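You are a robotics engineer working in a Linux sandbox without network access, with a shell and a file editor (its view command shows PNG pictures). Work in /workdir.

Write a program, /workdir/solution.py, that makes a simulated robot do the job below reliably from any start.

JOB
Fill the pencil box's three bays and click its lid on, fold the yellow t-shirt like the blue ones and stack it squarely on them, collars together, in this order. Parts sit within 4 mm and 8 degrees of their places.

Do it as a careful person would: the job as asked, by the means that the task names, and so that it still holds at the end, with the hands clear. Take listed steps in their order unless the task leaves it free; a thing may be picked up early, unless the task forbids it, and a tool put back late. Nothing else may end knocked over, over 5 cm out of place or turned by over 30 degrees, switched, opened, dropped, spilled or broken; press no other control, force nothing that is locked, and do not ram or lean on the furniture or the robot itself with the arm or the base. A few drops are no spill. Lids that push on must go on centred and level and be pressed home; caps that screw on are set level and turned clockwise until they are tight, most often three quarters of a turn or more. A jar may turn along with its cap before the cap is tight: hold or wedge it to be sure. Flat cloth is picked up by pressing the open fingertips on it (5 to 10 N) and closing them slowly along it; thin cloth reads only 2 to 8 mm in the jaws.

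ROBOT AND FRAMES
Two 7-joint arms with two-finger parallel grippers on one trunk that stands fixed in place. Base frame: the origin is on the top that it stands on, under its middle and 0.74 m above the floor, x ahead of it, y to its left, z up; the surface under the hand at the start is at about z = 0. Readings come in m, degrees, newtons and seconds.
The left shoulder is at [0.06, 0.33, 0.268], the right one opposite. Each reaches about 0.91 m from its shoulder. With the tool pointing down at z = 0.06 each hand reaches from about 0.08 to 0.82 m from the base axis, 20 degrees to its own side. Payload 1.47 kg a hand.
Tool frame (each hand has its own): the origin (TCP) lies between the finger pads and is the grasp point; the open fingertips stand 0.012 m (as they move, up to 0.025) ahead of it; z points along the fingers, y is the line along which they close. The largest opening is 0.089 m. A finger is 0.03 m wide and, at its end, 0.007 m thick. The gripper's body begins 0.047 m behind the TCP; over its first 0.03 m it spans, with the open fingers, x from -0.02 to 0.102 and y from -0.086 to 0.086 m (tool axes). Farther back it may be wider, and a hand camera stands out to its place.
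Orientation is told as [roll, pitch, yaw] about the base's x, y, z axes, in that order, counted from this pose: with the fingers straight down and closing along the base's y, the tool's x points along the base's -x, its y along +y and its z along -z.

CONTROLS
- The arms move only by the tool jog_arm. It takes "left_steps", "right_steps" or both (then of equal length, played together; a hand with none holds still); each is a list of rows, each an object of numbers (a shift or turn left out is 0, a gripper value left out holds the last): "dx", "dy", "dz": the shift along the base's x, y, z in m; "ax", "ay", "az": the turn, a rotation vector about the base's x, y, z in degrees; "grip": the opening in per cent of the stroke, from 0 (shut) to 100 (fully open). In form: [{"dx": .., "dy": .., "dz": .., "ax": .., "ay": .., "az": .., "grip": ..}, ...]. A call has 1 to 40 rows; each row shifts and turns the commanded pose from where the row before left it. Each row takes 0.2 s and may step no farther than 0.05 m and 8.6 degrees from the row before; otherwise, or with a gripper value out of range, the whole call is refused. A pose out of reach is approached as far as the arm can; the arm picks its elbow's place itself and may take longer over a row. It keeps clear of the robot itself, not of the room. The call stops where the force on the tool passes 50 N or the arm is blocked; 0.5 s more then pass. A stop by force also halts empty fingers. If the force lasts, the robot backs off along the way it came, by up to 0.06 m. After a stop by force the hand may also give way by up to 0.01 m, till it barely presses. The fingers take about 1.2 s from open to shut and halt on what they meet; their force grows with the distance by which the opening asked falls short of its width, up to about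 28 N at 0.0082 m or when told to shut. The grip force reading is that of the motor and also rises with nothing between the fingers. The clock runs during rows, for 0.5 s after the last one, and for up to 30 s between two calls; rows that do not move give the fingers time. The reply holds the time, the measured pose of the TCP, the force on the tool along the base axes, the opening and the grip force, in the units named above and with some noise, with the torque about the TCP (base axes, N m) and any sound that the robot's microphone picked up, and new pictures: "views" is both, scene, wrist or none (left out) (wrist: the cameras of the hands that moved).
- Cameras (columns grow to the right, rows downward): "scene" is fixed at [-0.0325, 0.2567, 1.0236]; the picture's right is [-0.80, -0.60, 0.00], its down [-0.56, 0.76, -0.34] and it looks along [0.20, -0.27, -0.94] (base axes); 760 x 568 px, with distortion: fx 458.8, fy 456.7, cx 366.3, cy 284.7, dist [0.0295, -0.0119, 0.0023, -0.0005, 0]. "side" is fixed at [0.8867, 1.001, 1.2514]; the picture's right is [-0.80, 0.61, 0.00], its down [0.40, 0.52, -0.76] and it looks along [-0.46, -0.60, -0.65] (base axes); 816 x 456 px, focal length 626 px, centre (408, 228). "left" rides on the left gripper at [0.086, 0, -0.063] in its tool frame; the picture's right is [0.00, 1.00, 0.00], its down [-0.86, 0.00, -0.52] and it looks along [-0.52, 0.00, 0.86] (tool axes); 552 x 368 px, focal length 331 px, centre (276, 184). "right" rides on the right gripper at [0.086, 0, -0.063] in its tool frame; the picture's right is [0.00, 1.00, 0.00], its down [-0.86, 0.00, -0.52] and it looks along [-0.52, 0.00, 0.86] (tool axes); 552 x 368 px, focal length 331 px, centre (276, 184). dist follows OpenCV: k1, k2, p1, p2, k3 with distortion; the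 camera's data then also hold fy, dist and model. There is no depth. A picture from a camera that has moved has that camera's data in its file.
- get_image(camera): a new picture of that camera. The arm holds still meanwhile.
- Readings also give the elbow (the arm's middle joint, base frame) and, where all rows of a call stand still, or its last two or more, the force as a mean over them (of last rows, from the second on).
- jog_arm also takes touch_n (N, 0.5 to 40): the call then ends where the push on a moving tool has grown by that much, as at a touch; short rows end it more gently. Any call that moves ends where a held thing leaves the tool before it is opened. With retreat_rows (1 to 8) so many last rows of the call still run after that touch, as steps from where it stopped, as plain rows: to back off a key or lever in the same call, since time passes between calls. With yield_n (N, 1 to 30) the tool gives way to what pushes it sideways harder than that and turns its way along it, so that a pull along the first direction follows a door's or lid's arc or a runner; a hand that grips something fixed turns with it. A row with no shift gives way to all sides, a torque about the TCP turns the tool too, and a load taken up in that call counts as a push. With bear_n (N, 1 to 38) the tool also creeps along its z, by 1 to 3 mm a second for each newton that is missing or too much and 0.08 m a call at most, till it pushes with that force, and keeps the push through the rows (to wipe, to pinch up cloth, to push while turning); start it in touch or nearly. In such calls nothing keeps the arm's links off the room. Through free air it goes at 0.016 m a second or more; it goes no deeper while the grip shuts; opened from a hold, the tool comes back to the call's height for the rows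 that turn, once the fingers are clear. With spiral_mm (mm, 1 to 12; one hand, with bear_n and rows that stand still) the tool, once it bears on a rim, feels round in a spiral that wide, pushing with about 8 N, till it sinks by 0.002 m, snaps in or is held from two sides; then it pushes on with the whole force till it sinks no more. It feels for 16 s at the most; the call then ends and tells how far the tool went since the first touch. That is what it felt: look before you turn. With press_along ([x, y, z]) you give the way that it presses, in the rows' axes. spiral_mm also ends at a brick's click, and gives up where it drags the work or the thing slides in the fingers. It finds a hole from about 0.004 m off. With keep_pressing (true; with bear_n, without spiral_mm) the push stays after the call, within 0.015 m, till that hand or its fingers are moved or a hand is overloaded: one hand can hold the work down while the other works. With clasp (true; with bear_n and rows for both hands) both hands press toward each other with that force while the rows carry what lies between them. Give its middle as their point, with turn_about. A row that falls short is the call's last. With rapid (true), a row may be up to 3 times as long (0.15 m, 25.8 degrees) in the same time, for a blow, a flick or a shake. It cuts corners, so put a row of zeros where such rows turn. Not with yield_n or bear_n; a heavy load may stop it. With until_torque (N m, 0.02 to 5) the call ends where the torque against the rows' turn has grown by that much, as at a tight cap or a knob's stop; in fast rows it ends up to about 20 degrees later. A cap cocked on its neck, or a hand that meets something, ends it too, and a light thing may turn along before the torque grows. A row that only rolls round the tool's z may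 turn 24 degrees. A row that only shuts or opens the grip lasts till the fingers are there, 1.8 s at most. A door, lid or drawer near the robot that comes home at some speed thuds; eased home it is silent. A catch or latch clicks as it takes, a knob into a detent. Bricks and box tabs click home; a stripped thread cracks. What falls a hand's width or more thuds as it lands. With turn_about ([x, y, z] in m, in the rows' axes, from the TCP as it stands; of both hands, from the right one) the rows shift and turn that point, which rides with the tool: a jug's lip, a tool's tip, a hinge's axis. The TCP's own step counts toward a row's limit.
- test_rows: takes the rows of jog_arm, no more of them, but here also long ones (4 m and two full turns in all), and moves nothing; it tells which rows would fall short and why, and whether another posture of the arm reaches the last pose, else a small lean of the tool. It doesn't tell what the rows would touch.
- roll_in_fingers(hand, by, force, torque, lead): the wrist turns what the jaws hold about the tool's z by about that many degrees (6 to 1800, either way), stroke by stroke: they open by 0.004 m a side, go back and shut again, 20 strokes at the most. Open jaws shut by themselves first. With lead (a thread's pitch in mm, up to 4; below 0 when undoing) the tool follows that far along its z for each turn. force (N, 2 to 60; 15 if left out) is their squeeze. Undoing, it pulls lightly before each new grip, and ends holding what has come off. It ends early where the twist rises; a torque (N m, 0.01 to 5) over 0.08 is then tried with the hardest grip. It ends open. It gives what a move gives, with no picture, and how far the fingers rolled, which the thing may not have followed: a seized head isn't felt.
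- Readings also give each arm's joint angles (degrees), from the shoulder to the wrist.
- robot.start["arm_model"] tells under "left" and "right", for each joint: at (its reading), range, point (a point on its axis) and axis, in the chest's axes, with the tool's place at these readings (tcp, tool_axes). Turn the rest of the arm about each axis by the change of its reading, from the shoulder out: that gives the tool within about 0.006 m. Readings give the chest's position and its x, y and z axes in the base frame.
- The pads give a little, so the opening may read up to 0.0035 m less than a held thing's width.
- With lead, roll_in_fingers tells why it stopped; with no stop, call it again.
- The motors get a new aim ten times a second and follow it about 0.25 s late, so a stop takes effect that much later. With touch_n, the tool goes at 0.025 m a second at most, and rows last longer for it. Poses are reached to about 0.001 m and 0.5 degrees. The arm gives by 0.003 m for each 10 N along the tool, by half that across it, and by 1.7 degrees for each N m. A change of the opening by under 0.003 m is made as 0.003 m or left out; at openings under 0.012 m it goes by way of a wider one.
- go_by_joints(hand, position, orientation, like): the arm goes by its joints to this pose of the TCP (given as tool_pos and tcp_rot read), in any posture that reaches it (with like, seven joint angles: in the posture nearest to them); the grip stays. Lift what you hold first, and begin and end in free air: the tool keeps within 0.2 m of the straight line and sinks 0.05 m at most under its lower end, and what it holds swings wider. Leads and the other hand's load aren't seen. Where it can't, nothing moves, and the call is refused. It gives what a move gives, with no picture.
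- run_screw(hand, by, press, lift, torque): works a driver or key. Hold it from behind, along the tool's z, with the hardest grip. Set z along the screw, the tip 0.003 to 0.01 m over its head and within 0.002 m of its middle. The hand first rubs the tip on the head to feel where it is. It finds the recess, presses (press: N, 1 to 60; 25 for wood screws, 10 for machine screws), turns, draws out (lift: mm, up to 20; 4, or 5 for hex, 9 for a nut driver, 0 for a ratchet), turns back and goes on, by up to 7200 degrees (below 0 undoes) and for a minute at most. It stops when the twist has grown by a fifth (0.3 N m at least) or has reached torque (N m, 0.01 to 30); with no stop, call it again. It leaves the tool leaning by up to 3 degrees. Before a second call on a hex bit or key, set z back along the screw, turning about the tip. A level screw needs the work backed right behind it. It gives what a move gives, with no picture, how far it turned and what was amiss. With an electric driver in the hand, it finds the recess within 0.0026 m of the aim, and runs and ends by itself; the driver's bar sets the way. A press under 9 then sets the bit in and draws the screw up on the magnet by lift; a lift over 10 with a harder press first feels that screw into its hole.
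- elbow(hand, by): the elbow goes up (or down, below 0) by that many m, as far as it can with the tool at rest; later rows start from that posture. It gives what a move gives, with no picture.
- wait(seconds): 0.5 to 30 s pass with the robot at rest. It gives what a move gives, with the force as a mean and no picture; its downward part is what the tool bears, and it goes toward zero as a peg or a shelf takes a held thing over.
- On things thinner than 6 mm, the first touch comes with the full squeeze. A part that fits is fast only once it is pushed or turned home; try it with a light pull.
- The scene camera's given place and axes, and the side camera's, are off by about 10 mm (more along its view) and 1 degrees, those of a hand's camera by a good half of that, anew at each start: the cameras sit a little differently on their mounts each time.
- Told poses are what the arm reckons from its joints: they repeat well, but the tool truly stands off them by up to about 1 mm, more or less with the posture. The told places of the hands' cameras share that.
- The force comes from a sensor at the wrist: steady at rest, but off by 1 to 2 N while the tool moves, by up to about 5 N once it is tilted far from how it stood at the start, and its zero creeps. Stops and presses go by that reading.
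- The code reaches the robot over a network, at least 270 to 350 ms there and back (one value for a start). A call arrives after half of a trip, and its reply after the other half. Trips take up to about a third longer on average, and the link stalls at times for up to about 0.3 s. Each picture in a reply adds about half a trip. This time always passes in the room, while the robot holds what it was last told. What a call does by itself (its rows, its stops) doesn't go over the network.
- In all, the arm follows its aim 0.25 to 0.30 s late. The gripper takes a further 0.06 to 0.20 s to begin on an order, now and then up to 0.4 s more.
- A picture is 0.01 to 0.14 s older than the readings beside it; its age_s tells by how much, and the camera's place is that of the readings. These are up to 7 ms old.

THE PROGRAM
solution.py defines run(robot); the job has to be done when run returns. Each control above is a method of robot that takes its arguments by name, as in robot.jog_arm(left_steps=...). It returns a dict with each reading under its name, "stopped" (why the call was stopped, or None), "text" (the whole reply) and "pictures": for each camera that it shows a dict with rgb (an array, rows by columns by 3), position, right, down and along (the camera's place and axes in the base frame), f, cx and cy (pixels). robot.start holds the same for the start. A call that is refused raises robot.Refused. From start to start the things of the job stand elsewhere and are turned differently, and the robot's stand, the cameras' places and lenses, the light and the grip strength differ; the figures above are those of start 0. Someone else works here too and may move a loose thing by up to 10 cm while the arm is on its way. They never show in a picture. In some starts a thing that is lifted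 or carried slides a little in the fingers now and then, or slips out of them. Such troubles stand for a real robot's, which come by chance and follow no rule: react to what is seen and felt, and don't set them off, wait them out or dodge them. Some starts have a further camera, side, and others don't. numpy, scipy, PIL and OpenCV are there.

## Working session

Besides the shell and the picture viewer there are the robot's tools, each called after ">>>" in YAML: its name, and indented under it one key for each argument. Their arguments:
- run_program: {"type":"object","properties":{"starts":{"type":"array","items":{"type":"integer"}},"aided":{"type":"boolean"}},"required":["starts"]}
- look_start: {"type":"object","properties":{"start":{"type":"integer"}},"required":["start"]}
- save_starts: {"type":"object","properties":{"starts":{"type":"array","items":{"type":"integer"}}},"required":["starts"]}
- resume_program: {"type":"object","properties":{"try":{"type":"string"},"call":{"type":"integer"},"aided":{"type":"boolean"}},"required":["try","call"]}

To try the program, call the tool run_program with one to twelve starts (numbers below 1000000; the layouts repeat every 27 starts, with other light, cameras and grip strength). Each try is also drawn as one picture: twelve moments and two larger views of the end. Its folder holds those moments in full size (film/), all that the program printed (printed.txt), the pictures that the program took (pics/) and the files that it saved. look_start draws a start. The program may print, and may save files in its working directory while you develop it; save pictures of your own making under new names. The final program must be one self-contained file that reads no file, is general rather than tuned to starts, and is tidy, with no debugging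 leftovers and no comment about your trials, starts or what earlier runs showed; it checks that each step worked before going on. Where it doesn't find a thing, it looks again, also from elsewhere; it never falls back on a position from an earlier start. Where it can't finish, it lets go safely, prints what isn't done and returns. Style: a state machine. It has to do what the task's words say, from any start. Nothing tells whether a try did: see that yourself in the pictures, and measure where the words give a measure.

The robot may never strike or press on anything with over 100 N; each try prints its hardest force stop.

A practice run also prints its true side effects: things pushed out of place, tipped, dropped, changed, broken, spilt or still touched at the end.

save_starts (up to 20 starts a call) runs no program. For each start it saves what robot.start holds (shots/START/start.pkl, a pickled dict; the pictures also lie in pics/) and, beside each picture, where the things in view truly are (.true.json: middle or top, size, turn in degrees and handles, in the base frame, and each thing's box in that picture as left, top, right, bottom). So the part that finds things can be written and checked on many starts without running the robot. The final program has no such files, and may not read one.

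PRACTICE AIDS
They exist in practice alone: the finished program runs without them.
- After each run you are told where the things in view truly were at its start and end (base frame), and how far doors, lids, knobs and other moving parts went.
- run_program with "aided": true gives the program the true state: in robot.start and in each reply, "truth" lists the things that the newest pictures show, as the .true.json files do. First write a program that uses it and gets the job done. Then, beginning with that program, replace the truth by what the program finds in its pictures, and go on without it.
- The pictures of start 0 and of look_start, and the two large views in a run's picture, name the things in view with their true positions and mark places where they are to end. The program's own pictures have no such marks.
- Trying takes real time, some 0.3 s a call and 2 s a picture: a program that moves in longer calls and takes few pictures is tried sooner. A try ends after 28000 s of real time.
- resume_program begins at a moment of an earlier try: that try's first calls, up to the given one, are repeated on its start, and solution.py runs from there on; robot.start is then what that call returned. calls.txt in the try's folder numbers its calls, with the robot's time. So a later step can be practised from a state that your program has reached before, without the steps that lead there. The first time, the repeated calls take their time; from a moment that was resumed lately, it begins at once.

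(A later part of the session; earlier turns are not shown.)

```bash
cd /workdir && cat src/70_job.py src/00_head.py exp/drop.py; wc -l src/*.py
```

```text
# ---------------------------------------------------------------- the state machine

class Job:
    """Each state is a method that does or checks one step and gives the name of the next state."""
    GOALS = ["fill the pencil box", "click its lid on", "fold the yellow t-shirt", "stack it squarely on the blue ones"]
    # For each state: the goal that it serves, how often it may be entered, and the state that follows a setback in it.
    STATES = {"survey": (0, 3, "survey"),
              "overview": (0, 24, "overview"),
              "calibrate": (0, 3, "overview"),
              "fill": (0, 30, "overview"),
              "check_bays": (0, 12, "overview"),
              "cover": (1, 10, "overview"),
              "press": (1, 4, "press"),
              "find_pile": (2, 2, "find_pile"),
              "fetch": (2, 6, "fetch"),
              "spread": (2, 5, "spread"),
              "smooth": (2, 8, "smooth"),
              "fold_sides": (2, 10, "fold_sides"),
              "fold_half": (2, 4, "fold_sides"),
              "line_up": (3, 9, "line_up"),
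              "stack": (3, 4, "square_up"),
              "square_up": (3, 5, "square_up")}

    def __init__(self, robot):
        self.rig = Rig(robot)
        self.visits = Counter()
        self.desk = self.laundry = None

    def run(self):
        state, trouble = "survey", "the step has no effect"
        while state != "done":
            goal, limit, fallback = self.STATES[state]
            self.visits[state] += 1
            if self.visits[state] > limit:
                print("Not done: %s (%s: %s)." % ("; ".join(self.GOALS[goal:]), state, trouble))
                break
            try:
                state = getattr(self, state)()
            except (Setback, ValueError, IndexError, TypeError) as setback:
                state, trouble = fallback, setback
                self.make_safe()

    def make_safe(self):
        """Put down what is held, and take the hands off the work."""
        for step in ([self.desk.set_down] if self.desk else []) + [self.rig.lift_off]:
            with suppress(Setback):
                step()

    # the room

    def survey(self):
        rig = self.rig
        for hand in HANDS:
            if self.visits["survey"] > 1:
                rig.shift(hand, (rig.arms[hand].shoulder + (0.25, 0, 0.05) - rig.pose(hand)[0]) / 2)
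            rig.grip(hand, WIDE_OPEN)
            rig.mountings[hand] = fit_fingers([rig.picture(hand)])[0]
        scene = rig.picture("scene")
        board, heap = find_board(scene), find_heap(scene, None)
        if not board or heap is None:
            raise Setback("the scene camera does not show the work")
        bench = find_bench([scene], Place(board.out((-0.2, -0.27)), board.angle))
        rig.walls, rig.heaps["shirt"] = walls_round(bench), heap_capsule(heap)
        self.desk, self.laundry = Desk(rig, bench, board), Laundry(rig, heap)
        return "overview"

    def refit_bench(self, views):
        self.desk.bench = find_bench(views, self.desk.bench)
        self.rig.walls = walls_round(self.desk.bench)

    def overview(self):
        """Find the school things: at first, once the hands' cameras are calibrated, and whenever they may have moved."""
        desk = self.desk
        desk.search({item.name for item in ITEMS + [LID]} - desk.seated | (set() if desk.box else {"pencil box"}))
        self.refit_bench([desk.overview])
        return "fill" if len(desk.hands) == 2 or desk.hands and self.visits["calibrate"] > 1 else "calibrate"

    def calibrate(self):
        for hand in HANDS:
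            if hand not in self.desk.hands:
                self.desk.calibrate(hand)
        return "overview"

    # the pencil box

    def fill(self):
        item = next((item for item in ITEMS if item.name not in self.desk.seated), None)
        if not item:
            return "check_bays"
        hand = self.desk.put_on_box(item)
        if not hand:
            return "overview"
        if abs(self.desk.feel_top(hand, item.height + 0.016) - FLOOR_HEIGHT - item.height) > 0.003:
            raise Setback("the %s does not lie down in its bay" % item.name)
        self.desk.seated.add(item.name)
        return "fill"

    def check_bays(self):
        if self.desk.is_covered():
            self.desk.make_room(LID)
            return "overview"
        self.desk.seated -= self.desk.misplaced()
        return "cover" if len(self.desk.seated) == len(ITEMS) else "fill"

    def cover(self):
        return "press" if self.desk.put_on_box(LID) else "overview"

    def press(self):
        """The lid is home if it has clicked and is down, or if it is down from end to end."""
        self.rig.heard, down = "", []
        for along in (0.0, 0.04, -0.04):
            down.append(abs(self.desk.press_lid(along) - CLOSED_HEIGHT) < 0.0025)
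            if down[-1] and "snap" in self.rig.heard:
                return "find_pile"
        return "find_pile" if all(down) else "cover"

    # the shirt

    def find_pile(self):
        self.refit_bench([self.desk.overview, self.laundry.find_pile(self.desk.bench)])
        self.laundry.choose_bed(self.desk.bench)
        return "fetch"

    def fetch(self):
        return "fetch" if self.laundry.fetch() else "spread"

    def spread(self):
        self.laundry.spread()
        return "smooth"

    def smooth(self):
        laundry = self.laundry
        shape = laundry.see_spread()
        laundry.frame = shape.body(laundry.frame)
        if not shape.is_spread(laundry.frame):
            return "spread"
        if shape.is_flat(shape.aligned(laundry.frame)):
            return "fold_sides"
        laundry.lift_by_hem(shape, high=self.visits["smooth"] > 1)
        return "smooth"

    def fold_sides(self):
        return "fold_sides" if self.laundry.fold_side() else "fold_half"

    def fold_half(self):
        self.laundry.fold_half()
        return "line_up"

    def line_up(self):
        laundry = self.laundry
        laundry.look_at_pile(laundry.pile.xy)
        laundry.see_packet(0.0)
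        return "line_up" if laundry.line_up() else "stack"

    def stack(self):
        self.laundry.stack()
        return "square_up"

    def square_up(self):
        laundry = self.laundry
        if laundry.misfit() > SQUARE_ENOUGH:
            if not laundry.reaches_pile():
                return "line_up"
            laundry.tug()
            return "square_up"
        neat = np.abs(laundry.size - PILE_SIZE).max() < 0.025
        print("Done." if neat else "Not done: the yellow t-shirt lies on the blue ones, but is not folded to their size.")
        return "done"


def run(robot):
    Job(robot).run()
"""Fill and close the pencil box, then fold the yellow t-shirt and stack it on the blue ones."""
from collections import Counter
from contextlib import suppress
from copy import copy
from functools import cached_property
from itertools import product

import cv2
import numpy as np
from scipy import ndimage, optimize
from scipy.spatial.transform import Rotation

HANDS = ("left", "right")
UP = np.array([0.0, 0.0, 1.0])
SQUARE = np.array([(-1, -1), (1, -1), (1, 1), (-1, 1)])


class Setback(Exception):
    """A step did not work out; the state machine decides what follows."""


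class Refusal(Setback):
    """A move cannot be made, and nothing moved."""


# ---------------------------------------------------------------- geometry

def unit(v):
    v = np.asarray(v, float)
    return v / max(np.linalg.norm(v), 1e-12)


def heading(angle):
    return np.array([np.cos(angle), np.sin(angle)])


def angle_of(v):
    return float(np.arctan2(v[1], v[0]))


def wrap(angle, period=2 * np.pi):
    return (angle + period / 2) % period - period / 2


def turn2(angle):
    c, s = np.cos(angle), np.sin(angle)
    return np.array([[c, -s], [s, c]])


def turn3(vector):
    return Rotation.from_rotvec(vector).as_matrix()


def at_height(xy, z):
    xy = np.asarray(xy, float)[..., :2]
    return np.concatenate([xy, np.broadcast_to(z, xy.shape[:-1])[..., None]], -1)


def tool_axes(camera_side, lean=(0.0, 0.0)):
    """Fingers down, the camera toward the angle camera_side, the fingertips tipped toward lean (radians)."""
    down = turn3(np.multiply.outer(camera_side, UP)) @ np.diag([1.0, -1.0, -1.0])
    return turn3(np.cross(at_height(lean, 0.0), UP)) @ down


def twist(start, end):
    """The rotation vector from one set of axes to another."""
    return Rotation.from_matrix(end @ np.swapaxes(start, -1, -2)).as_rotvec()


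def steps_between(start, end, step, turn_step):
    shift = np.linalg.norm(end[0] - start[0], axis=-1).max()
    turn = np.linalg.norm(twist(start[1], end[1]), axis=-1).max()
    return int(max(1, np.ceil(shift / step), np.ceil(turn / turn_step)))


def between(start, end, count):
    """Evenly spaced poses after start, up to and including end."""
    turn = twist(start[1], end[1])
    return [(start[0] + (end[0] - start[0]) * f, turn3(turn * f) @ start[1]) for f in np.arange(1, count + 1) / count]


def segment_distance(points, a, b):
    a, b = np.asarray(a, float), np.asarray(b, float)
    f = np.clip((points - a) @ (b - a) / max((b - a) @ (b - a), 1e-12), 0, 1)
    return np.linalg.norm(points - a - f[..., None] * (b - a), axis=-1)


class Place:
    """A position and a heading on the table."""

    def __init__(self, xy, angle):
        self.xy = np.array(xy[:2], float)
        self.angle = float(angle)

    def out(self, local):
        return self.xy + np.asarray(local, float) @ turn2(self.angle).T

    def into(self, points):
        return (np.asarray(points, float)[..., :2] - self.xy) @ turn2(self.angle)
Job.find_pile=lambda self:(print('pencil box done'),'done')[1]
_rng=np.random.default_rng(START); _dropped=set(); _cur=[None]
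_pick=Desk.pick
def _p(self,plan,item,*a):
    _cur[0]=(plan,item) if item.name not in _dropped else None
    try: return _pick(self,plan,item,*a)
    finally: _cur[0]=None
Desk.pick=_p
_follow=Rig.follow
def _f(self,hand,poses,step=0.045,**k):
    if step==0.035 and _cur[0]:
        plan,item=_cur[0]; _dropped.add(item.name)
        rows=self.rows({hand:poses+[plan.poses[6]]},step); n=len(rows[hand]); at=int(_rng.integers(0,n))
        rows[hand][at].update(grip_row(item.span+0.012)); rows[hand]=rows[hand][:at+3]+[{},{},grip_row(0)]
        self.jog(rows); log('DROP',item,at,n); raise Setback('dropped for practice')
    return _follow(self,hand,poses,step,**k)
Rig.follow=_f
    99 src/00_head.py
    56 src/05_things.py
   108 src/10_view.py
   518 src/20_arm.py
    57 src/22_look.py
   175 src/25_stroke.py
    77 src/30_room.py
   123 src/32_box.py
    53 src/34_items.py
   367 src/40_desk.py
   127 src/50_shape.py
    84 src/55_folds.py
   171 src/60_laundry.py
   174 src/70_job.py
  2189 total
```

```bash
cd /workdir && cat src/20_arm.py
```

```text
# ---------------------------------------------------------------- arms

# The robot's own mast, as capsules (from, to, radius).
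MAST = [((0, 0, 0.0), (0, 0, 0.02), 0.056), ((-0.085, 0, 0.09), (0.05, 0, 0.085), 0.036),
        ((0, 0, 0.085), (-0.156, 0, 0.70), 0.02), ((-0.156, 0, 0.70), (-0.156, 0, 0.85), 0.022),
        ((-0.125, 0, 0.79), (-0.125, 0, 0.81), 0.06)]
# The gripper, as balls in its tool frame (x, y, z, radius); the first two are the fingertips.
GRIPPER = [(0, 0.02, 0.0, 0.02), (0, -0.02, 0.0, 0.02), (0, 0.04, -0.045, 0.028), (0, -0.04, -0.045, 0.028),
           (0, 0.055, -0.07, 0.028), (0, -0.055, -0.07, 0.028), (0, 0, -0.09, 0.05), (0, 0, -0.14, 0.05),
           (0.088, 0, -0.07, 0.024), (0.06, 0, -0.1, 0.018), (-0.05, 0, -0.11, 0.032)]
WIDE_OPEN = 0.0888
TUCKED = np.radians([-32, 0, 100, 0, 125])  # the five middle joints of an arm that is drawn in


class Arm:
    """Kinematics of one arm; every method takes a batch of postures (radians)."""

    def __init__(self, model, chest):
        self.rest = np.radians(model["at"])
        self.low, self.high = np.radians(model["range"]).T
        self.points = np.array(model["point"]) + chest
        self.axes = np.array([unit(a) for a in model["axis"]])
        self.skews = np.cross(np.eye(3)[None], self.axes[:, None])
        self.tcp = np.array(model["tcp"]) + chest
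        self.tool = Rotation.from_matrix(np.array(model["tool_axes"]).T).as_matrix()
        self.shoulder = self.points[0]
        self.links, self.centres, self.radii = self._balls()

    def _balls(self):
        shoulder, _, upper, elbow, wrist, _, flange = self.points
        a = self.axes
        knuckle = wrist + a[4] * ((elbow - wrist) @ a[4])
        head = flange + a[6] * ((wrist - flange) @ a[6])
        balls = [(0, shoulder - UP * z, 0.058) for z in (0.07, 0.14, 0.21)] + [(0, shoulder - UP * 0.25, 0.07)]
        balls += [(1, shoulder + a[1] * s, 0.056) for s in (-0.03, 0.03, 0.065, -0.065)]
        balls += [(1, shoulder + (upper - shoulder) * f, r) for f, r in ((0.25, 0.085), (0.5, 0.06), (0.75, 0.058))]
        balls += [(2, elbow + a[3] * s, 0.052) for s in (-0.055, 0, 0.055)]
        balls += [(3, knuckle + (wrist - knuckle) * f, r)
                  for f, r in ((0.12, 0.075), (0.3, 0.055), (0.48, 0.048), (0.66, 0.048), (0.83, 0.05))]
        balls += [(4, wrist + a[5] * s, 0.048) for s in (-0.04, 0.04)]
        balls += [(5, head, 0.05), (5, (head + flange) / 2, 0.048)]
        balls += [(6, self.tcp + self.tool @ b[:3], b[3]) for b in GRIPPER[::-1]]
        return tuple(np.array(column) for column in zip(*balls))

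    def frames(self, q):
        change = (q - self.rest)[..., None, None]
        turns = np.eye(3) + np.sin(change) * self.skews + (1 - np.cos(change)) * (self.skews @ self.skews)
        shifts = self.points - np.einsum("njab,jb->nja", turns, self.points)
        for j in range(1, 7):
            shifts[:, j] = shifts[:, j - 1] + np.einsum("nab,nb->na", turns[:, j - 1], shifts[:, j])
            turns[:, j] = turns[:, j - 1] @ turns[:, j]
        return turns, shifts

    def pose(self, q):
        turns, shifts = self.frames(q)
        return turns[:, 6] @ self.tcp + shifts[:, 6], turns[:, 6] @ self.tool

    def balls(self, q):
        turns, shifts = self.frames(q)
        return np.einsum("nmab,mb->nma", turns[:, self.links], self.centres) + shifts[:, self.links]

    def solve(self, q, pose, rounds):
        """Least-motion steps toward a pose, as the robot takes them. Gives the postures and how far they miss."""
        for remaining in range(rounds, -1, -1):
            turns, shifts = self.frames(q)
            tcp = turns[:, 6] @ self.tcp + shifts[:, 6]
            error = np.hstack([pose[0] - tcp, twist(turns[:, 6] @ self.tool, pose[1]) * 0.3])
            miss = np.linalg.norm(error, axis=1)
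            if not remaining or miss.max() < 2e-4:
                break
            spin = np.einsum("njab,jb->nja", turns, self.axes)
            lever = tcp[:, None] - np.einsum("njab,jb->nja", turns, self.points) - shifts
            jac = np.concatenate([np.cross(spin, lever), spin * 0.3], 2)
            gram = jac.transpose(0, 2, 1) @ jac + 5e-5 * np.eye(6)
            step = (jac @ np.linalg.solve(gram, error[..., None]))[..., 0]
            step /= np.maximum(1, np.abs(step).max(1, keepdims=True) / 0.5)
            q = np.clip(q + step, self.low, self.high)
        return q, miss

    def spare(self, q):
        """Room to the nearest joint limit, or to a fully stretched elbow."""
        return np.minimum(np.minimum(q - self.low, self.high - q).min(-1), q[:, 3] - np.radians(30))

    def slouch(self, q):
        """How far the elbow hangs under the height at which the robot likes to keep it: higher with a raised wrist."""
        turns, shifts = self.frames(q)
        elbow, wrist = ((turns[:, j - 1] @ self.points[j] + shifts[:, j - 1] - self.shoulder)[:, 2] for j in (3, 4))
        return np.maximum(np.interp(wrist, [0.24, 0.3], [0.22, 0.262]) - elbow, 0)

    def nearer_twin(self, q, near):
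        """These postures, or the same ones with the shoulder turned the other way round if they begin nearer."""
        twin = q * [1, -1, 1, 1, 1, 1, 1] - np.pi * np.sign(q[0]) * [1, 0, 1, 0, 0, 0, 0]
        roomy = self.spare(twin).min() >= min(self.spare(q).min(), 0.2)
        return twin if roomy and np.linalg.norm(twin[0] - near) < np.linalg.norm(q[0] - near) else q

    def postures(self, pose, near, wild=0):
        """Postures that reach a batch of poses, and which pose each one reaches; wild adds so many random guesses."""
        position, axes = pose
        sense = self.axes[0, 2]
        wrist = position - axes[:, :, 2] * 0.25 - self.shoulder
        aim = sense * np.arctan2(wrist[:, 1], wrist[:, 0])
        side = np.arctan2(axes[:, 1, 0] + axes[:, 0, 1], axes[:, 0, 0] - axes[:, 1, 1])
        stretch = np.linalg.norm(wrist, axis=1)
        guesses = np.tile(near, (12, len(position), 1))
        for guess, swing in zip(guesses, np.radians([0, 20, -20, 50, -50, 90, -90, 130, -130, 165, -165])):
            guess[:] = [0, 0, swing, 0, 0, 1.2, 0]
            guess[:, 0], guess[:, 6] = wrap(aim - swing), wrap(aim - sense * side)
            guess[:, 1], guess[:, 3] = (3 * stretch - 1.4) * np.cos(swing), 3.1 - 2.6 * stretch
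        guesses = np.concatenate([guesses, np.random.default_rng(0).uniform(self.low, self.high, (wild, len(position), 7))])
        which = np.tile(np.arange(len(position)), len(guesses))
        q = np.clip(guesses.reshape(-1, 7), self.low + 0.1, self.high - 0.1)
        q, miss = self.solve(q, (position[which], axes[which]), 25 if wild else 12)
        return q[miss < 0.001], which[miss < 0.001]


class Plan:
    """Poses for one hand, the postures to begin them in, and the postures that the arm passes through."""

    def __init__(self, hand, poses, postures, cost):
        self.hand, self.poses, self.postures, self.cost = hand, poses, postures, cost


class Rig:
    """Moves the two arms along ways that keep them off the room, the mast and each other."""
    GAP = 0.012
    LIMIT_GAP = 0.06
    CEILING = 0.92

    def __init__(self, robot):
        self.robot = robot
        self.now = dict(robot.start)
        chest = np.array(robot.start["chest position"])
        self.arms = {h: Arm(robot.start["arm_model"][h], chest) for h in HANDS}
        self.walls = []  # (inward normal, offset)
        self.heaps = {}  # capsules round things on the table that the arms pass over on their way
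        self.cargo = 0.0  # how far a held thing stands out along the tool's x; to get it, the hand may go close to a post
        self.unreached = {hand: [] for hand in HANDS}  # postures that an arm did not come to; later plans shun them
        self.mountings = {}
        self.heard = ""
        self.random = np.random.default_rng(0)

    # readings

    def call(self, control, **arguments):
        try:
            reply = getattr(self.robot, control)(**arguments)
        except self.robot.Refused as refusal:
            raise Refusal("%s was refused: %s" % (control, refusal)) from None
        if "out of reach" in reply.get("text", ""):
            reply["stopped"] = reply["stopped"] or "a pose was out of reach"
        self.now.update(reply)
        self.heard += str(reply.get("heard") or "")
        return reply

    def joints(self, hand):
        return np.radians(self.now[hand + "_joint angles"])

    def pose(self, hand):
        turn = Rotation.from_euler("xyz", self.now[hand + "_tcp_rot"], degrees=True).as_matrix()
        return np.array(self.now[hand + "_tool_pos"]), turn @ np.diag([-1.0, 1.0, -1.0])

    def width(self, hand):
        return self.now[hand + "_gripper_width"]

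    def force(self, hand):
        return np.array(self.now[hand + "_wrist_force"])

    def picture(self, camera):
        return View(self.call("get_image", camera=camera)["pictures"][camera], self.mountings.get(camera, np.zeros(6)))

    # planning

    def posts(self):
        """The mast and the arms' columns, as capsules."""
        return MAST + [(arm.shoulder * [1, 1, 0], arm.shoulder, 0.06) for arm in self.arms.values()]

    def clearance(self, hand, q, other):
        """The smallest gap round each posture, with the other arm in the posture `other` (None: ignore it)."""
        arm = self.arms[hand]
        moving = arm.links > 0
        balls, radii = arm.balls(q)[:, moving], arm.radii[moving]
        neighbour = self.arms[other_hand(hand)].shoulder
        posts = MAST + [(neighbour * [1, 1, 0], neighbour, 0.06), (neighbour, neighbour + UP * 0.04, 0.1)]
        gap = np.min([segment_distance(balls, a, b) - radius for a, b, radius in posts], 0)
        outer, heights = arm.links[moving] > 3, balls[..., 2]
        own = segment_distance(balls[:, outer], arm.shoulder * [1, 1, 0], arm.shoulder) - 0.07
        gap[:, outer] = np.minimum(gap[:, outer], own)
        gap[:, -2:] += 0.008 * bool(self.cargo)
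        gap[:, :-2] = np.min([gap, heights + 0.015, self.CEILING - heights], 0)[:, :-2]
        for normal, offset in self.walls:
            gap = np.minimum(gap, balls[..., :2] @ normal - offset)
        gap = (gap - radii).min(1)
        if self.cargo:
            tcp, axes = arm.pose(q)
            ends = tcp + axes[..., 2] * 0.02 + np.multiply.outer([self.cargo, -self.cargo], axes[..., 0])
            gap = np.min([gap] + [segment_distance(ends, a, b).min(0) - r + self.GAP for a, b, r in self.posts()], 0)
        return gap if other is None else np.minimum(gap, self.gap_between_arms(hand, q, other))

    def gap_between_arms(self, hand, q, other):
        arm, neighbour = self.arms[hand], self.arms[other_hand(hand)]
        ours, theirs = arm.balls(q), neighbour.balls(other[None])[0]
        apart = (ours ** 2).sum(-1)[..., None] + (theirs ** 2).sum(-1) - 2 * ours @ theirs.T
        return (np.sqrt(np.maximum(apart, 0)) - neighbour.radii - arm.radii[:, None]).min((1, 2))

    def risk(self, hand, q, other):
        """A cost for postures near obstacles or joint limits; infinite where they are too near."""
        gap, spare = self.clearance(hand, q, other), self.arms[hand].spare(q)
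        cost = 2000 * np.maximum(0.04 - gap, 0) ** 2 + 10 * np.maximum(0.25 - spare, 0) ** 2
        return np.where((gap < self.GAP) | (spare < self.LIMIT_GAP), np.inf, cost)

    def misgiving(self, hand, q):
        return sum(4 * (np.abs(q - posture).max(1) < 0.5) for posture in self.unreached[hand])

    def rehearse(self, hand, q, start, end, others):
        """Follow a batch of straight moves. Gives the last postures and the highest risk on the way."""
        arm = self.arms[hand]
        count = steps_between(start, end, 0.04, 0.3)
        q, worst = q.copy(), np.zeros(len(q))
        for k, pose in enumerate(between(start, end, count), 1):
            live = np.isfinite(worst)
            if not live.any():
                break
            after, miss = arm.solve(q[live], (pose[0][live], pose[1][live]), 3)
            other = None if others[0] is None else others[0] + (others[1] - others[0]) * k / count
            risk = self.risk(hand, after, other)
            risk[(miss > 0.0015) | (np.abs(after - q[live]).max(1) > 0.7)] = np.inf
            worst[live], q[live] = np.maximum(worst[live], risk), after
        return q, worst

    def plan(self, hand, first, stages=(), others=None, width=10, wild=0):
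        """Beam search through choices of poses.

        first is (positions, axes, costs, tags); each stage maps a pose and its tag to further choices of that form.
        others holds the other arm's posture for each pose. Gives None if no chain of choices can be followed."""
        others = others or [None] * (len(stages) + 1)
        q, which = self.arms[hand].postures(first[:2], self.joints(hand), wild)
        if not len(q):
            return None
        cost = (first[2][which] + self.risk(hand, q, others[0]) + 0.15 * np.abs(q[:, 4])
                + 0.04 * np.linalg.norm(q - self.joints(hand), axis=1) + 25 * self.arms[hand].slouch(q)
                + self.misgiving(hand, q))
        beam = [(cost[k], [(first[0][which[k]], first[1][which[k]])], [q[k]], first[3][which[k]])
                for k in varied_best(cost, q, 3 * width)]
        for index, stage in enumerate(stages):
            if not beam:
                break
            choices = [stage(poses[-1], tag) for _, poses, _, tag in beam]
            parent = np.repeat(np.arange(len(beam)), [len(c[0]) for c in choices])
            positions, axes, cost, tags = (np.concatenate(column) for column in zip(*choices))
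            start = tuple(np.array([entry[1][-1][k] for entry in beam])[parent] for k in (0, 1))
            q, risk = self.rehearse(hand, np.array([entry[2][-1] for entry in beam])[parent], start,
                                    (positions, axes), others[index:index + 2])
            cost = cost + risk + np.array([entry[0] for entry in beam])[parent]
            beam = [(cost[k], beam[parent[k]][1] + [(positions[k], axes[k])], beam[parent[k]][2] + [q[k]], tags[k])
                    for k in varied_best(cost, q, width if len(cost) > len(beam) else len(beam))]
        if not beam:
            return None
        cost, poses, postures, _ = beam[0]
        return Plan(hand, poses, list(self.arms[hand].nearer_twin(np.array(postures), self.joints(hand))), cost)

    def headroom(self, hand, q, floor):
        """How far the moving parts stay over the floor height and off the heaps on the table."""
        arm = self.arms[hand]
        balls, radii = arm.balls(q)[:, arm.links > 1], arm.radii[arm.links > 1]
        gap = balls[..., 2] - floor
        for a, b, radius in self.heaps.values():
            gap = np.minimum(gap, segment_distance(balls, a, b) - radius)
        return (gap - radii).min(1)

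    def gaps(self, hand, q, floor):
        other = self.joints(other_hand(hand))
        return np.array([self.clearance(hand, q, other).min(), self.headroom(hand, q, floor).min()])

    def open_way(self, hand, a, b, floor, gap):
        return (self.gaps(hand, np.linspace(a, b, int(np.abs(b - a).max() / 0.04) + 2), floor) > gap).all()

    def joint_route(self, hand, goal, floor):
        """Postures to pass through on the way to the goal: straight if possible, else by two random trees."""
        arm, start = self.arms[hand], self.joints(hand)
        if self.gaps(hand, goal[None], floor)[0] < self.GAP / 2:
            raise Refusal("the other arm is in the way of the %s one" % hand)
        gap = np.minimum([0.03, 0.01], self.gaps(hand, np.array([start, goal]), floor)) - 0.004
        if self.open_way(hand, start, goal, floor, gap):
            return [goal]
        trees = [([start], [-1]), ([goal], [-1])]
        slouch = 1.2 * arm.slouch(np.array([start, goal])).max()
        for attempt in range(4000):
            gap[0] = min(gap[0], 0.03 - attempt / 200000)
            aim = start + (goal - start) * self.random.random(7) + self.random.normal(0, 0.3 + attempt / 2000, 7)
            if attempt % 6 < 2:
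                aim[1:6] = self.random.normal(TUCKED, 0.06)
            elif attempt % 6 < 4:
                aim = self.random.normal(self.random.choice(trees[attempt % 2][0][-20:]), 0.2)
            aim = np.clip(aim, arm.low + 0.1, arm.high - 0.1)
            for side in (attempt % 2, 1 - attempt % 2):
                nodes, parents = trees[side]
                nearest = int(np.argmin(np.linalg.norm((np.array(nodes) - aim)[:, :6], axis=1)))
                if side == attempt % 2:
                    aim = nodes[nearest] + (aim - nodes[nearest]) / max(1, np.linalg.norm(aim - nodes[nearest]) / 0.8)
                if arm.slouch(aim[None])[0] > slouch or not self.open_way(hand, nodes[nearest], aim, floor, gap):
                    break
                nodes.append(aim)
                parents.append(nearest)
            else:
                return self.shorten(hand, branch(*trees[0])[::-1] + branch(*trees[1])[1:], floor, gap)
        raise Refusal("no free way for the %s arm" % hand)

    def shorten(self, hand, route, floor, gap):
        kept = [0]
        while kept[-1] < len(route) - 1:
            kept.append(next(k for k in range(len(route) - 1, kept[-1], -1)
                             if k == kept[-1] + 1 or self.open_way(hand, route[kept[-1]], route[k], floor, gap)))
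        return [route[k] for k in kept[1:]]

    # moving

    def glide(self, hand, goal, floor):
        """Follow the tool's track of a straight joint move in rows, if that is clear and ends near the goal posture."""
        arm, start = self.arms[hand], self.joints(hand)
        line = np.linspace(start, goal, int(np.abs(goal - start).max() / 0.1) + 2)
        poses, postures = list(zip(*arm.pose(line[1:]))), [start]
        for pose in poses:
            q, miss = arm.solve(postures[-1][None], pose, 4)
            if miss[0] > 0.002 or abs(q[0, 5]) < 0.15:
                return False
            postures.append(q[0])
        needed = np.minimum([0.03, 0.01], self.gaps(hand, line, floor)) - 0.005
        if np.abs(postures[-1] - goal).max() > 0.2 or (self.gaps(hand, np.array(postures), floor) < needed).any():
            return False
        unhindered(self.follow(hand, poses))
        return True

    def swing(self, hand, goal):
        """Go straight in joint space to the goal, or as far toward it as the robot accepts. Gives the posture aimed at."""
        arm, start = self.arms[hand], self.joints(hand)
        track, axes = arm.pose(np.linspace(start, goal, 12))
        if (segment_distance(track, track[0], track[-1]).max() < 0.17
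                and track[:, 2].min() > min(track[0, 2], track[-1, 2]) - 0.04):
            angles = Rotation.from_matrix(axes[-1] @ np.diag([-1.0, 1.0, -1.0])).as_euler("xyz", degrees=True)
            try:
                unhindered(self.call("go_by_joints", hand=hand, position=track[-1].tolist(),
                                     orientation=angles.tolist(), like=np.degrees(goal).tolist()))
                return goal
            except Refusal:
                if np.abs(goal - start).max() < 0.5:
                    unhindered(self.follow(hand, [(track[k], axes[k]) for k in (5, 11)]))
                    return goal
        return self.swing(hand, (start + goal) / 2)

    def can_follow(self, plan):
        """Whether the arm stands at the beginning of a plan in a posture that leads through it."""
        q = self.joints(plan.hand)[None]
        off = np.abs(q - plan.postures[0]).max()
        if off < 0.22:
            return True
        if np.linalg.norm(self.arms[plan.hand].pose(plan.postures[0][None])[0] - self.pose(plan.hand)[0]) > 0.015:
            return False
        for start, end in zip(plan.poses, plan.poses[1:]):
            q, risk = self.rehearse(plan.hand, q, *[(p[None], a[None]) for p, a in (start, end)], [None, None])
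            if not np.isfinite(risk[0]):
                return False
        return True

    def travel(self, plan, floor=0.06):
        """Bring the hand through free air to the beginning of a plan."""
        hand, route = plan.hand, []
        self.unreached[hand].append(plan.postures[0])
        for _ in range(14):
            route = route or self.joint_route(hand, plan.postures[0], floor)
            aim = route[0]
            if not (self.arms[hand].slouch(aim[None])[0] > 0 and self.glide(hand, aim, floor)):
                aim = self.swing(hand, aim)
            if aim is route[0]:
                route.pop(0)
            if not route and self.can_follow(plan):
                self.unreached[hand].pop()
                return
            if np.abs(self.joints(hand) - aim).max() > 0.22:
                route = []
        raise Setback("the %s arm did not come into its posture" % hand)

    def stand_clear(self, hand, postures, sight=None):
        """If need be, take an arm away from these postures of the other arm, and out of a cone of sight.

        sight is (eye, target, radius at the target)."""
        arm = self.arms[hand]

        def room(q):
            gaps = [self.gap_between_arms(hand, q, posture) for posture in postures]
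            if sight is not None:
                eye, target, radius = sight
                balls = arm.balls(q)[:, arm.links > 1]
                spread = radius * np.clip((eye[2] - balls[..., 2]) / eye[2], 0, 1)
                gaps.append((segment_distance(balls, eye, target) - spread).min(1))
            return np.array(gaps)

        if room(self.joints(hand)[None]).min() > 0.05:
            return
        bearing, distance, height = (g.ravel() for g in np.meshgrid(np.radians(np.arange(0, 360, 20)),
                                                                    [0.22, 0.33, 0.45], [0.2, 0.35]))
        now = self.pose(hand)
        sides = bearing + angle_of(now[1][:, 0]) - angle_of(now[0] - arm.shoulder)
        spots = at_height(arm.shoulder[:2] + (heading(bearing) * distance).T, height)
        q, _ = arm.postures((spots, tool_axes(sides, np.zeros((len(sides), 2)))), self.joints(hand))
        cost = (self.risk(hand, q, self.joints(other_hand(hand))) + 100 * np.maximum(0.08 - room(q), 0).sum(0)
                + 100 * np.maximum(-self.headroom(hand, q, 0.1), 0) + np.linalg.norm(q - self.joints(hand), axis=1)
                + 30 * arm.slouch(q) + self.misgiving(hand, q))
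        goals = q[np.argsort(cost)[:80]][np.sort(cost)[:80] < cost.min() + 3]
        gap = np.minimum([0.03, 0.01], self.gaps(hand, self.joints(hand)[None], 0.06)) - 0.004
        crowding = [np.maximum(gap - self.gaps(hand, np.linspace(self.joints(hand), goal, 40), 0.06), 0).sum() for goal in goals]
        self.travel(Plan(hand, [], [goals[np.argmin(crowding)]], 0))

    def take_up(self, plans):
        """Bring one or both hands to the beginning of their plans; the hand that has to go nearer to the mast goes first."""
        if len(plans) == 1:
            self.stand_clear(other_hand(plans[0].hand), plans[0].postures)
            return self.travel(plans[0])
        first, second = sorted(plans, key=lambda plan: np.linalg.norm(plan.poses[0][0]))
        for last_try in (False, True):
            try:
                way = np.linspace(self.joints(first.hand), first.postures[0], 6)
                self.stand_clear(second.hand, way[2:] if last_try else way[-1:])
                self.travel(first)
                return self.travel(second)
            except Refusal:
                if last_try:
                    raise
                first, second = second, first

    def rows(self, ways, step=0.045, starts=None):
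        """Rows that take one or both hands through their poses in step with each other."""
        rows = {hand: [] for hand in ways}
        last = dict(starts or {hand: self.pose(hand) for hand in ways})
        for ends in zip(*ways.values()):
            count = max(steps_between(last[hand], end, step, np.radians(8.4)) for hand, end in zip(ways, ends))
            for hand, end in zip(ways, ends):
                row = np.r_[end[0] - last[hand][0], np.degrees(twist(last[hand][1], end[1]))] / count
                rows[hand] += [dict(zip(("dx", "dy", "dz", "ax", "ay", "az"), row.tolist())) for _ in range(count)]
                last[hand] = end
        return rows

    def jog(self, rows, most=40, **options):
        count = len(next(iter(rows.values())))
        for part in np.array_split(np.arange(count), np.ceil(count / most)):
            reply = self.call("jog_arm", **{h + "_steps": r[part[0]:part[-1] + 1] for h, r in rows.items()}, **options)
            if reply["stopped"]:
                break
        return reply

    def follow(self, hand, poses, step=0.045, opening=None, **options):
        rows = self.rows({hand: poses}, step)
        if opening is not None:
            rows[hand][0].update(grip_row(opening))
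        return self.jog(rows, **options)

    def shift(self, hand, offset, step=0.045, **options):
        position, axes = self.pose(hand)
        return self.follow(hand, [(position + offset, axes)], step, **options)

    def settle_on(self, hand, pose):
        """Go to a pose and take out what is left of the error."""
        for _ in range(3):
            unhindered(self.follow(hand, [pose]))
            position, axes = self.pose(hand)
            miss = np.linalg.norm(position - pose[0]) + 0.06 * np.linalg.norm(twist(axes, pose[1]))
            if miss < 0.0004:
                break
        if miss > 0.003:
            raise Setback("the %s hand does not reach its place" % hand)

    def grip(self, hand, opening):
        if abs(self.width(hand) - opening) > 0.003:
            self.jog({hand: [grip_row(opening)]})

    def lift_off(self):
        """Let go of what lies on the table, and raise the hands that are near it."""
        for hand in HANDS:
            missing = 0.085 - tip_height(self.pose(hand))
            if missing > 0.005:
                self.grip(hand, max(self.width(hand), 0.025))
                self.shift(hand, UP * missing, 0.02)


def other_hand(hand):
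    return HANDS[1 - HANDS.index(hand)]


def grip_row(opening):
    return {"grip": float(np.clip(opening / WIDE_OPEN * 100, 0, 100))}


def unhindered(reply):
    if reply["stopped"]:
        raise Setback(reply["stopped"])
    return reply


def varied_best(cost, q, count):
    """Indices of the cheapest postures, leaving out near copies of cheaper ones."""
    kept = []
    for k in np.argsort(cost):
        if len(kept) == count or not np.isfinite(cost[k]):
            break
        if not kept or np.abs(q[kept] - q[k]).max(1).min() > 0.2 + 0.02 * len(kept):
            kept.append(k)
    return kept


def branch(nodes, parents):
    """The postures from the newest node of a tree back to its root."""
    route, index = [], len(nodes) - 1
    while index >= 0:
        route.append(nodes[index])
        index = parents[index]
    return route
```

```bash
cd /workdir && cat src/34_items.py src/10_view.py exp/dev.py; sed -n 1,30p src/32_box.py
```

```text
# ---------------------------------------------------------------- finding the school things

def end_contrast(view, item, band, z):
    """How well the item's plain ends stand out from the ground beside them, if its coloured band lies at this place."""
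    score = 0.0
    for x in item.ends:
        patches = [grid_points(Place(band.out((x - np.mean(item.band), y)), band.angle), 0.002, 0.001)
                   for y in (0, 0.015, -0.015)]
        end, *sides = (np.log(view.sample(view.balanced, at_height(patch, z)).mean((0, 1)) + 0.05) for patch in patches)
        score += np.linalg.norm(sides - end, axis=1).min()
    return score


def sightings(view, item, near, within, ground):
    """The places near a point at which the picture shows something like the item, biggest first.

    ground gives the height of what the item lies on at a point."""
    step = 0.0004 if within < 0.15 else 0.0015
    z = ground(near) + item.height * 0.75
    for points in view.blobs(item.colour, z, near, within, step):
        if not 0.4 < len(points) * step ** 2 / np.ptp(item.band) / item.width < 3.2:
            continue
        angle = rectangle(points)[0].angle
        fits = []
        for turn in np.radians([0, 90, 180, 270]):
            seen, size = extents(points, angle + turn)
            place = Place(seen.xy, seen.angle)
            for _ in range(3):
                outline = item.coloured_outline(place, ground(place.xy), view.position)
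                expected, expected_size = extents(view.on_plane(view.project(outline), z), place.angle, 0)
                place = Place(place.xy + seen.xy - expected.xy, place.angle)
            misfit = np.abs(size - expected_size).max()
            fits.append((end_contrast(view, item, seen, z) - 25 * misfit, misfit, place))
        _, misfit, place = max(fits, key=lambda fit: fit[0])
        if misfit < 0.004 + 0.012 * view.position[2] + 0.03 * item.length:
            yield place


def box_outline(box):
    return at_height(LID.footprint(box), RIM_HEIGHT)


def bay_of(item, box):
    if item is LID:
        return box
    return Place(box.out(bay_corners(BAYS[item.name]).mean(0)), box.angle)


def same_place(first, second, distance, degrees):
    return (np.linalg.norm(first.xy - second.xy) < distance
            and abs(wrap(first.angle - second.angle, np.pi)) < np.radians(degrees))


# ---------------------------------------------------------------- pictures

# The hand camera in the tool frame: its place, and its right, down and along axes as columns.
CAMERA_PLACE = np.array([0.087, 0.0, -0.0634])
CAMERA_AXES = np.array([[0.0, -0.855, -0.5187], [1.0, 0.0, 0.0], [0.0, -0.5187, 0.855]])

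# Colours after white balance: least hue, greatest hue, least saturation.
COLOURS = {"pink": (300, 350, 0.25), "wood": (17, 35.5, 0.18), "shirt": (35.5, 52, 0.36), "glue": (42, 64, 0.42),
           "green": (110, 166, 0.2), "teal": (166, 206, 0.24), "blue": (210, 234, 0.42)}


def picture_margin(pixels, leeway=0):
    """How far pixels of a hand camera lie inside the picture and, with some leeway, away from the open fingers."""
    across, row = np.abs(pixels[..., 0] - 276), pixels[..., 1]
    fingers = np.maximum(np.maximum(105 - across, 235 - row), across - 175 - (row - 235))
    return np.minimum(np.minimum(276 - across, 184 - np.abs(row - 184)), fingers + leeway)


class View:
    """A picture and the camera that took it. mounting corrects the camera's told turn and place."""

    def __init__(self, picture, mounting=np.zeros(6)):
        self.picture, self.rgb = picture, picture["rgb"]
        told = np.array([picture["right"], picture["down"], picture["along"]], float).T
        self.axes = told @ turn3(mounting[:3])
        self.position = np.array(picture["position"]) + told @ mounting[3:]
        self.focal = np.array([picture["f"], picture.get("fy", picture["f"])])
        self.centre = np.array([picture["cx"], picture["cy"]]) - 0.5
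        self.lens = np.array(picture.get("dist", np.zeros(5)), float)

    @cached_property
    def balanced(self):
        """The picture scaled so that the table is white."""
        colours = self.rgb[::4, ::4].reshape(-1, 3) + 1.0
        colours = colours[(colours.min(1) > 0.72 * colours.max(1)) & (colours.max(1) < 250)]
        colours = np.vstack([colours, [128, 128, 128]])
        white = np.median(colours[colours.sum(1) >= np.median(colours.sum(1))], 0)
        return (cv2.GaussianBlur(self.rgb.astype(np.float32), (0, 0), 0.7) / white).astype(np.float32)

    @cached_property
    def gray(self):
        return self.balanced.mean(2)

    def mask(self, colour):
        hue, saturation, value = cv2.split(cv2.cvtColor(self.balanced, cv2.COLOR_RGB2HSV))
        low, high, least = COLOURS[colour]
        return ((hue > low) & (hue < high) & (saturation > least) & (saturation * value > 0.075)).astype(np.float32)

    def project(self, points):
        local = (np.asarray(points, float) - self.position) @ self.axes
        x, y = np.moveaxis(local[..., :2] / np.maximum(local[..., 2:], 1e-3), -1, 0)
        k1, k2, p1, p2, k3 = self.lens
        r2 = np.minimum(x * x + y * y, 1.5)
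        gain = 1 + r2 * (k1 + r2 * (k2 + r2 * k3)) + np.clip(2 * (p1 * y + p2 * x), -0.1, 0.1)
        return np.stack([x * gain + p2 * r2, y * gain + p1 * r2], -1) * self.focal + self.centre

    def rays(self, pixels):
        flat = ((np.asarray(pixels, float) - self.centre) / self.focal).reshape(-1, 1, 2)
        flat = cv2.undistortPoints(flat, np.eye(3), self.lens).reshape(np.shape(pixels))
        return at_height(flat, 1.0) @ self.axes.T

    def on_plane(self, pixels, z=0.0):
        rays = self.rays(pixels)
        return (self.position + rays * (z - self.position[2]) / np.minimum(rays[..., 2:], -1e-3))[..., :2]

    def sample(self, image, points):
        """The image's values at a 2-D array of points in the room; zero outside the picture."""
        pixels = np.clip(self.project(points), -9, 9999).astype(np.float32)
        return cv2.remap(image, pixels[..., 0], pixels[..., 1], cv2.INTER_LINEAR)

    def blobs(self, colour, z, near=None, within=0.0, step=0.002, gap=0.006):
        """Patches of a colour, as table points, biggest first; pieces closer than gap count as one."""
        points = grid_points(Place((0, 0), 0), 1.0, step) if near is None else grid_points(Place(near, 0), within, step)
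        mask = self.sample(self.mask(colour), at_height(points, z)) > 0.5
        mask = cv2.morphologyEx(mask.astype(np.uint8), cv2.MORPH_OPEN, disc(0.0012 / step))
        count, labels = cv2.connectedComponents(cv2.dilate(mask, disc(gap / 2 / step)))
        labels *= mask
        sizes = np.bincount(labels.ravel(), minlength=count)[1:]
        return [points[labels == k + 1] for k in np.argsort(-sizes)[:6]]


def disc(radius):
    return cv2.getStructuringElement(cv2.MORPH_ELLIPSE, (2 * max(int(round(radius)), 1) + 1,) * 2)


def grid_points(place, half, step):
    """A grid of table points round a place: x runs along the columns and y along the rows."""
    x, y = (np.arange(-round(h / step), round(h / step) + 1) * step for h in np.broadcast_to(half, 2))
    return place.out(np.stack(np.meshgrid(x, y), -1))


def extents(points, angle, trim=0.5):
    """The middle and the size of the points' bounds along an angle; trim per cent at each side don't count."""
    low, high = np.percentile(Place((0, 0), angle).into(points), [trim, 100 - trim], axis=0)
    return Place(turn2(angle) @ (low + high) / 2, angle), (high - low) / (1 - trim / 50)


def rectangle(points, trim=0.5):
    """The smallest rectangle round the points: its place, headed along its longer side, and its size."""
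    few = points[::1 + len(points) // 4000]
    angles = np.radians(np.arange(0, 90, 3.0))
    for spread in (3, 0):
        best = min(angles, key=lambda a: extents(few, a, trim)[1].prod())
        angles = best + np.radians(np.linspace(-spread, spread, 25))
    size = extents(points, best, trim)[1]
    return extents(points, best + np.pi / 2 * (size[1] > size[0]), trim)

# ======== development wrapper
import time, pickle, os, sys, builtins, traceback
np.set_printoptions(precision=3,suppress=True,legacy='1.25',linewidth=250)
_T0=time.time(); MOCK='START' in os.environ
_LOG=sys.stdout if MOCK else open('log.txt','w',buffering=1)
def log(*a): builtins.print(*a,file=_LOG)
START=int(os.environ['START']) if MOCK else int(os.getcwd().split('start')[-1].split('_')[0])
Place.__repr__=lambda s:'(%.3f, %.3f, %.1f)'%(*s.xy,np.degrees(wrap(s.angle)))
Item.__repr__=lambda s:s.name
_call=Rig.call; _n=[0]; FILM=[False]
def _logged(self,control,**a):
    t=time.time(); _n[0]+=1
    try: r=_call(self,control,**a)
    except Setback as e:
        log('  #%d'%_n[0],e); raise
    if MOCK: return r
    hs=[h for h in HANDS if a.get('hand')==h or h+'_steps' in a]
    log('  #%d %s real %.1f (%.0f) t=%s'%(_n[0],control,time.time()-t,time.time()-_T0,r.get('time_s')),(r.get('stopped') or '')[:90],*[(h[0],r[h+'_tool_pos'],r[h+'_wrist_force'],r[h+'_gripper_width']) for h in hs if h+'_tool_pos' in r])
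    if r.get('heard'): log('HEARD',_n[0],r['heard'])
    with open('calls.pkl','ab') as f: pickle.dump((control,a,{k:v for k,v in r.items() if k!='pictures'}),f)
    return r
Rig.call=_logged
def tap(cls,name,tag,after=None):
    f=getattr(cls,name) if cls else globals()[name]
    def g(*a,**k):
        r=f(*a,**k); log(tag,*(after(r,*a,**k) if after else [r])); return r
    if cls: setattr(cls,name,g)
    else: globals()[name]=g
class _P(pickle.Pickler):
    def persistent_id(s,o):
        if o is s.robot: return 'robot'
        if isinstance(o,type) and o.__module__==Job.__module__: return o.__name__
class _U(pickle.Unpickler):
    def persistent_load(s,i): return s.robot if i=='robot' else globals()[i]
def _state(name):
    f=getattr(Job,name)
    def g(self):
        log('STATE',name,self.visits[name],'call',_n[0],'real %.0f'%(time.time()-_T0),'t',self.rig.now.get('time_s'))
        if not MOCK:
            with open('state_%03d_%s.pkl'%(_n[0],name),'wb') as o: p=_P(o); p.robot=self.rig.robot; now=self.rig.now; self.rig.now=None; p.dump(self); self.rig.now=now
        try: return f(self)
        except Setback as e: log('SETBACK',name,e); raise
        except Exception: log('ERROR',traceback.format_exc()); raise
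    setattr(Job,name,g)
for _name in Job.STATES: _state(_name)
def rel(a,b): return '(%.3f, %.3f, %.1f)'%(*b.into(a.xy),np.degrees(wrap(a.angle-b.angle)))
tap(None,'plan_strokes','PLANS',lambda plans,rig,strokes:[[(p.hand[0],round(float(p.cost),1),int(np.degrees(wrap(angle_of(p.poses[1][1][:,1])+np.pi/2-k.ridge,np.pi))),[int(np.degrees(np.arccos(min(1,-a[2,2])))) for _,a in p.poses[2:-1]]) for p,k in zip(plans,strokes)]])
tap(None,'find_bench','BENCH',lambda b,*a:[b.into((0,0)),round(np.degrees(b.angle),1)]); tap(None,'find_board','BOARD'); tap(Desk,'pull_away','PULL',lambda r,d,i:[i])
tap(Desk,'feel_top','TOP',lambda r,*a:['%.4f'%r]); tap(Desk,'press_lid','LIDTOP',lambda r,*a:['%.4f'%r]); tap(Desk,'misplaced','MISPLACED')
tap(Shape,'is_spread','SPREAD',lambda r,s,f:[r,s.flanks(f,0.03,0.13),'area %.3f'%s.area,s.whole])
tap(Shape,'is_flat','FLAT',lambda r,s,f:[r,s.collar(f).tolist() and s.collar(f).ravel()])
tap(None,'side_fold','SIDE',lambda r,f,p,t:[p]); tap(None,'half_fold','HALF',lambda r,f,p,l:[p,'%.3f'%l])
tap(Shape,'packet','PACKET',lambda r,s,f:[r[0],r[1],'%.3f'%(s.area/r[1].prod()),s.whole])
tap(None,'pile_place','PILE',lambda r,p:[r,rectangle(p,0.3)[1]])
tap(Laundry,'misfit','ONPILE',lambda r,L:['%.3f'%r,rel(L.frame,L.pile),L.size])
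tap(None,'tugging','TUG',lambda r,f,*a:[f.into(r.point),f.into(r.waypoints[0][0])])
tap(None,'spreading','CUFF',lambda r,c,s,bed:[rel(c,bed)])
def resume(robot,path):
    with open(path,'rb') as f: u=_U(f); u.robot=robot; job=u.load()
    job.rig.now={}; n=int(os.path.basename(path)[6:9])
    with open(os.path.dirname(path)+'/calls.pkl','rb') as f:
        for _ in range(n-sum('was refused' in l and l.startswith('  #') and int(l.split()[0][1:])<=n for l in open(os.path.dirname(path)+'/log.txt'))): job.rig.now.update(pickle.load(f)[2])
    job.rig.now.update(robot.start); name=os.path.basename(path)[10:-4]; job.visits[name]-=1; job.visits['survey']=0
    Job.survey=lambda self:name; job.desk.foiled={}
    return job
tap(Desk,'move_by_feel','ASIDE',lambda r,d,p,g:[g,g.hold,'lean',int(np.degrees(np.arccos(min(1,-p.poses[1][1][2,2]))))])


# ---------------------------------------------------------------- the pencil box, and the hand cameras' true mounting

# The outline of the right open finger as the hand camera sees it, in the tool frame.
FINGER = np.array([(0.0147, 0.051, 0.012), (0.0147, 0.045, 0.012), (-0.015, 0.045, 0.012), (-0.015, 0.045, -0.015)])
MOUNTING_SPREAD = np.array([0.007] * 3 + [0.005] * 3)


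def bay_corners(bay):
    x0, y0, x1, y1 = bay
    return np.array([(x0, y0), (x1, y0), (x1, y1), (x0, y1)])


def box_edges(view, box):
    """The inner edges of the rims as pairs of pixels, each with its darker side on its left."""
    corners = view.project(at_height(box.out([bay_corners(bay) for bay in BAYS.values()]), RIM_HEIGHT))
    return np.stack([corners, np.roll(corners, -1, 1)], 2).reshape(-1, 2, 2)


def finger_edges(mounting):
    camera = dict(zip(("right", "down", "along"), CAMERA_AXES.T), position=CAMERA_PLACE, f=330.8, cx=276, cy=184, rgb=None)
    corners = View(camera, mounting).project([FINGER, FINGER[::-1] * [1, -1, 1]])
    return np.stack([corners[:, :-1], corners[:, 1:]], 2).reshape(-1, 2, 2)


def edge_normals(edges):
    along = edges[:, 1] - edges[:, 0]
    return along @ [[0, 1], [-1, 0]] / np.linalg.norm(along, axis=1, keepdims=True)
```

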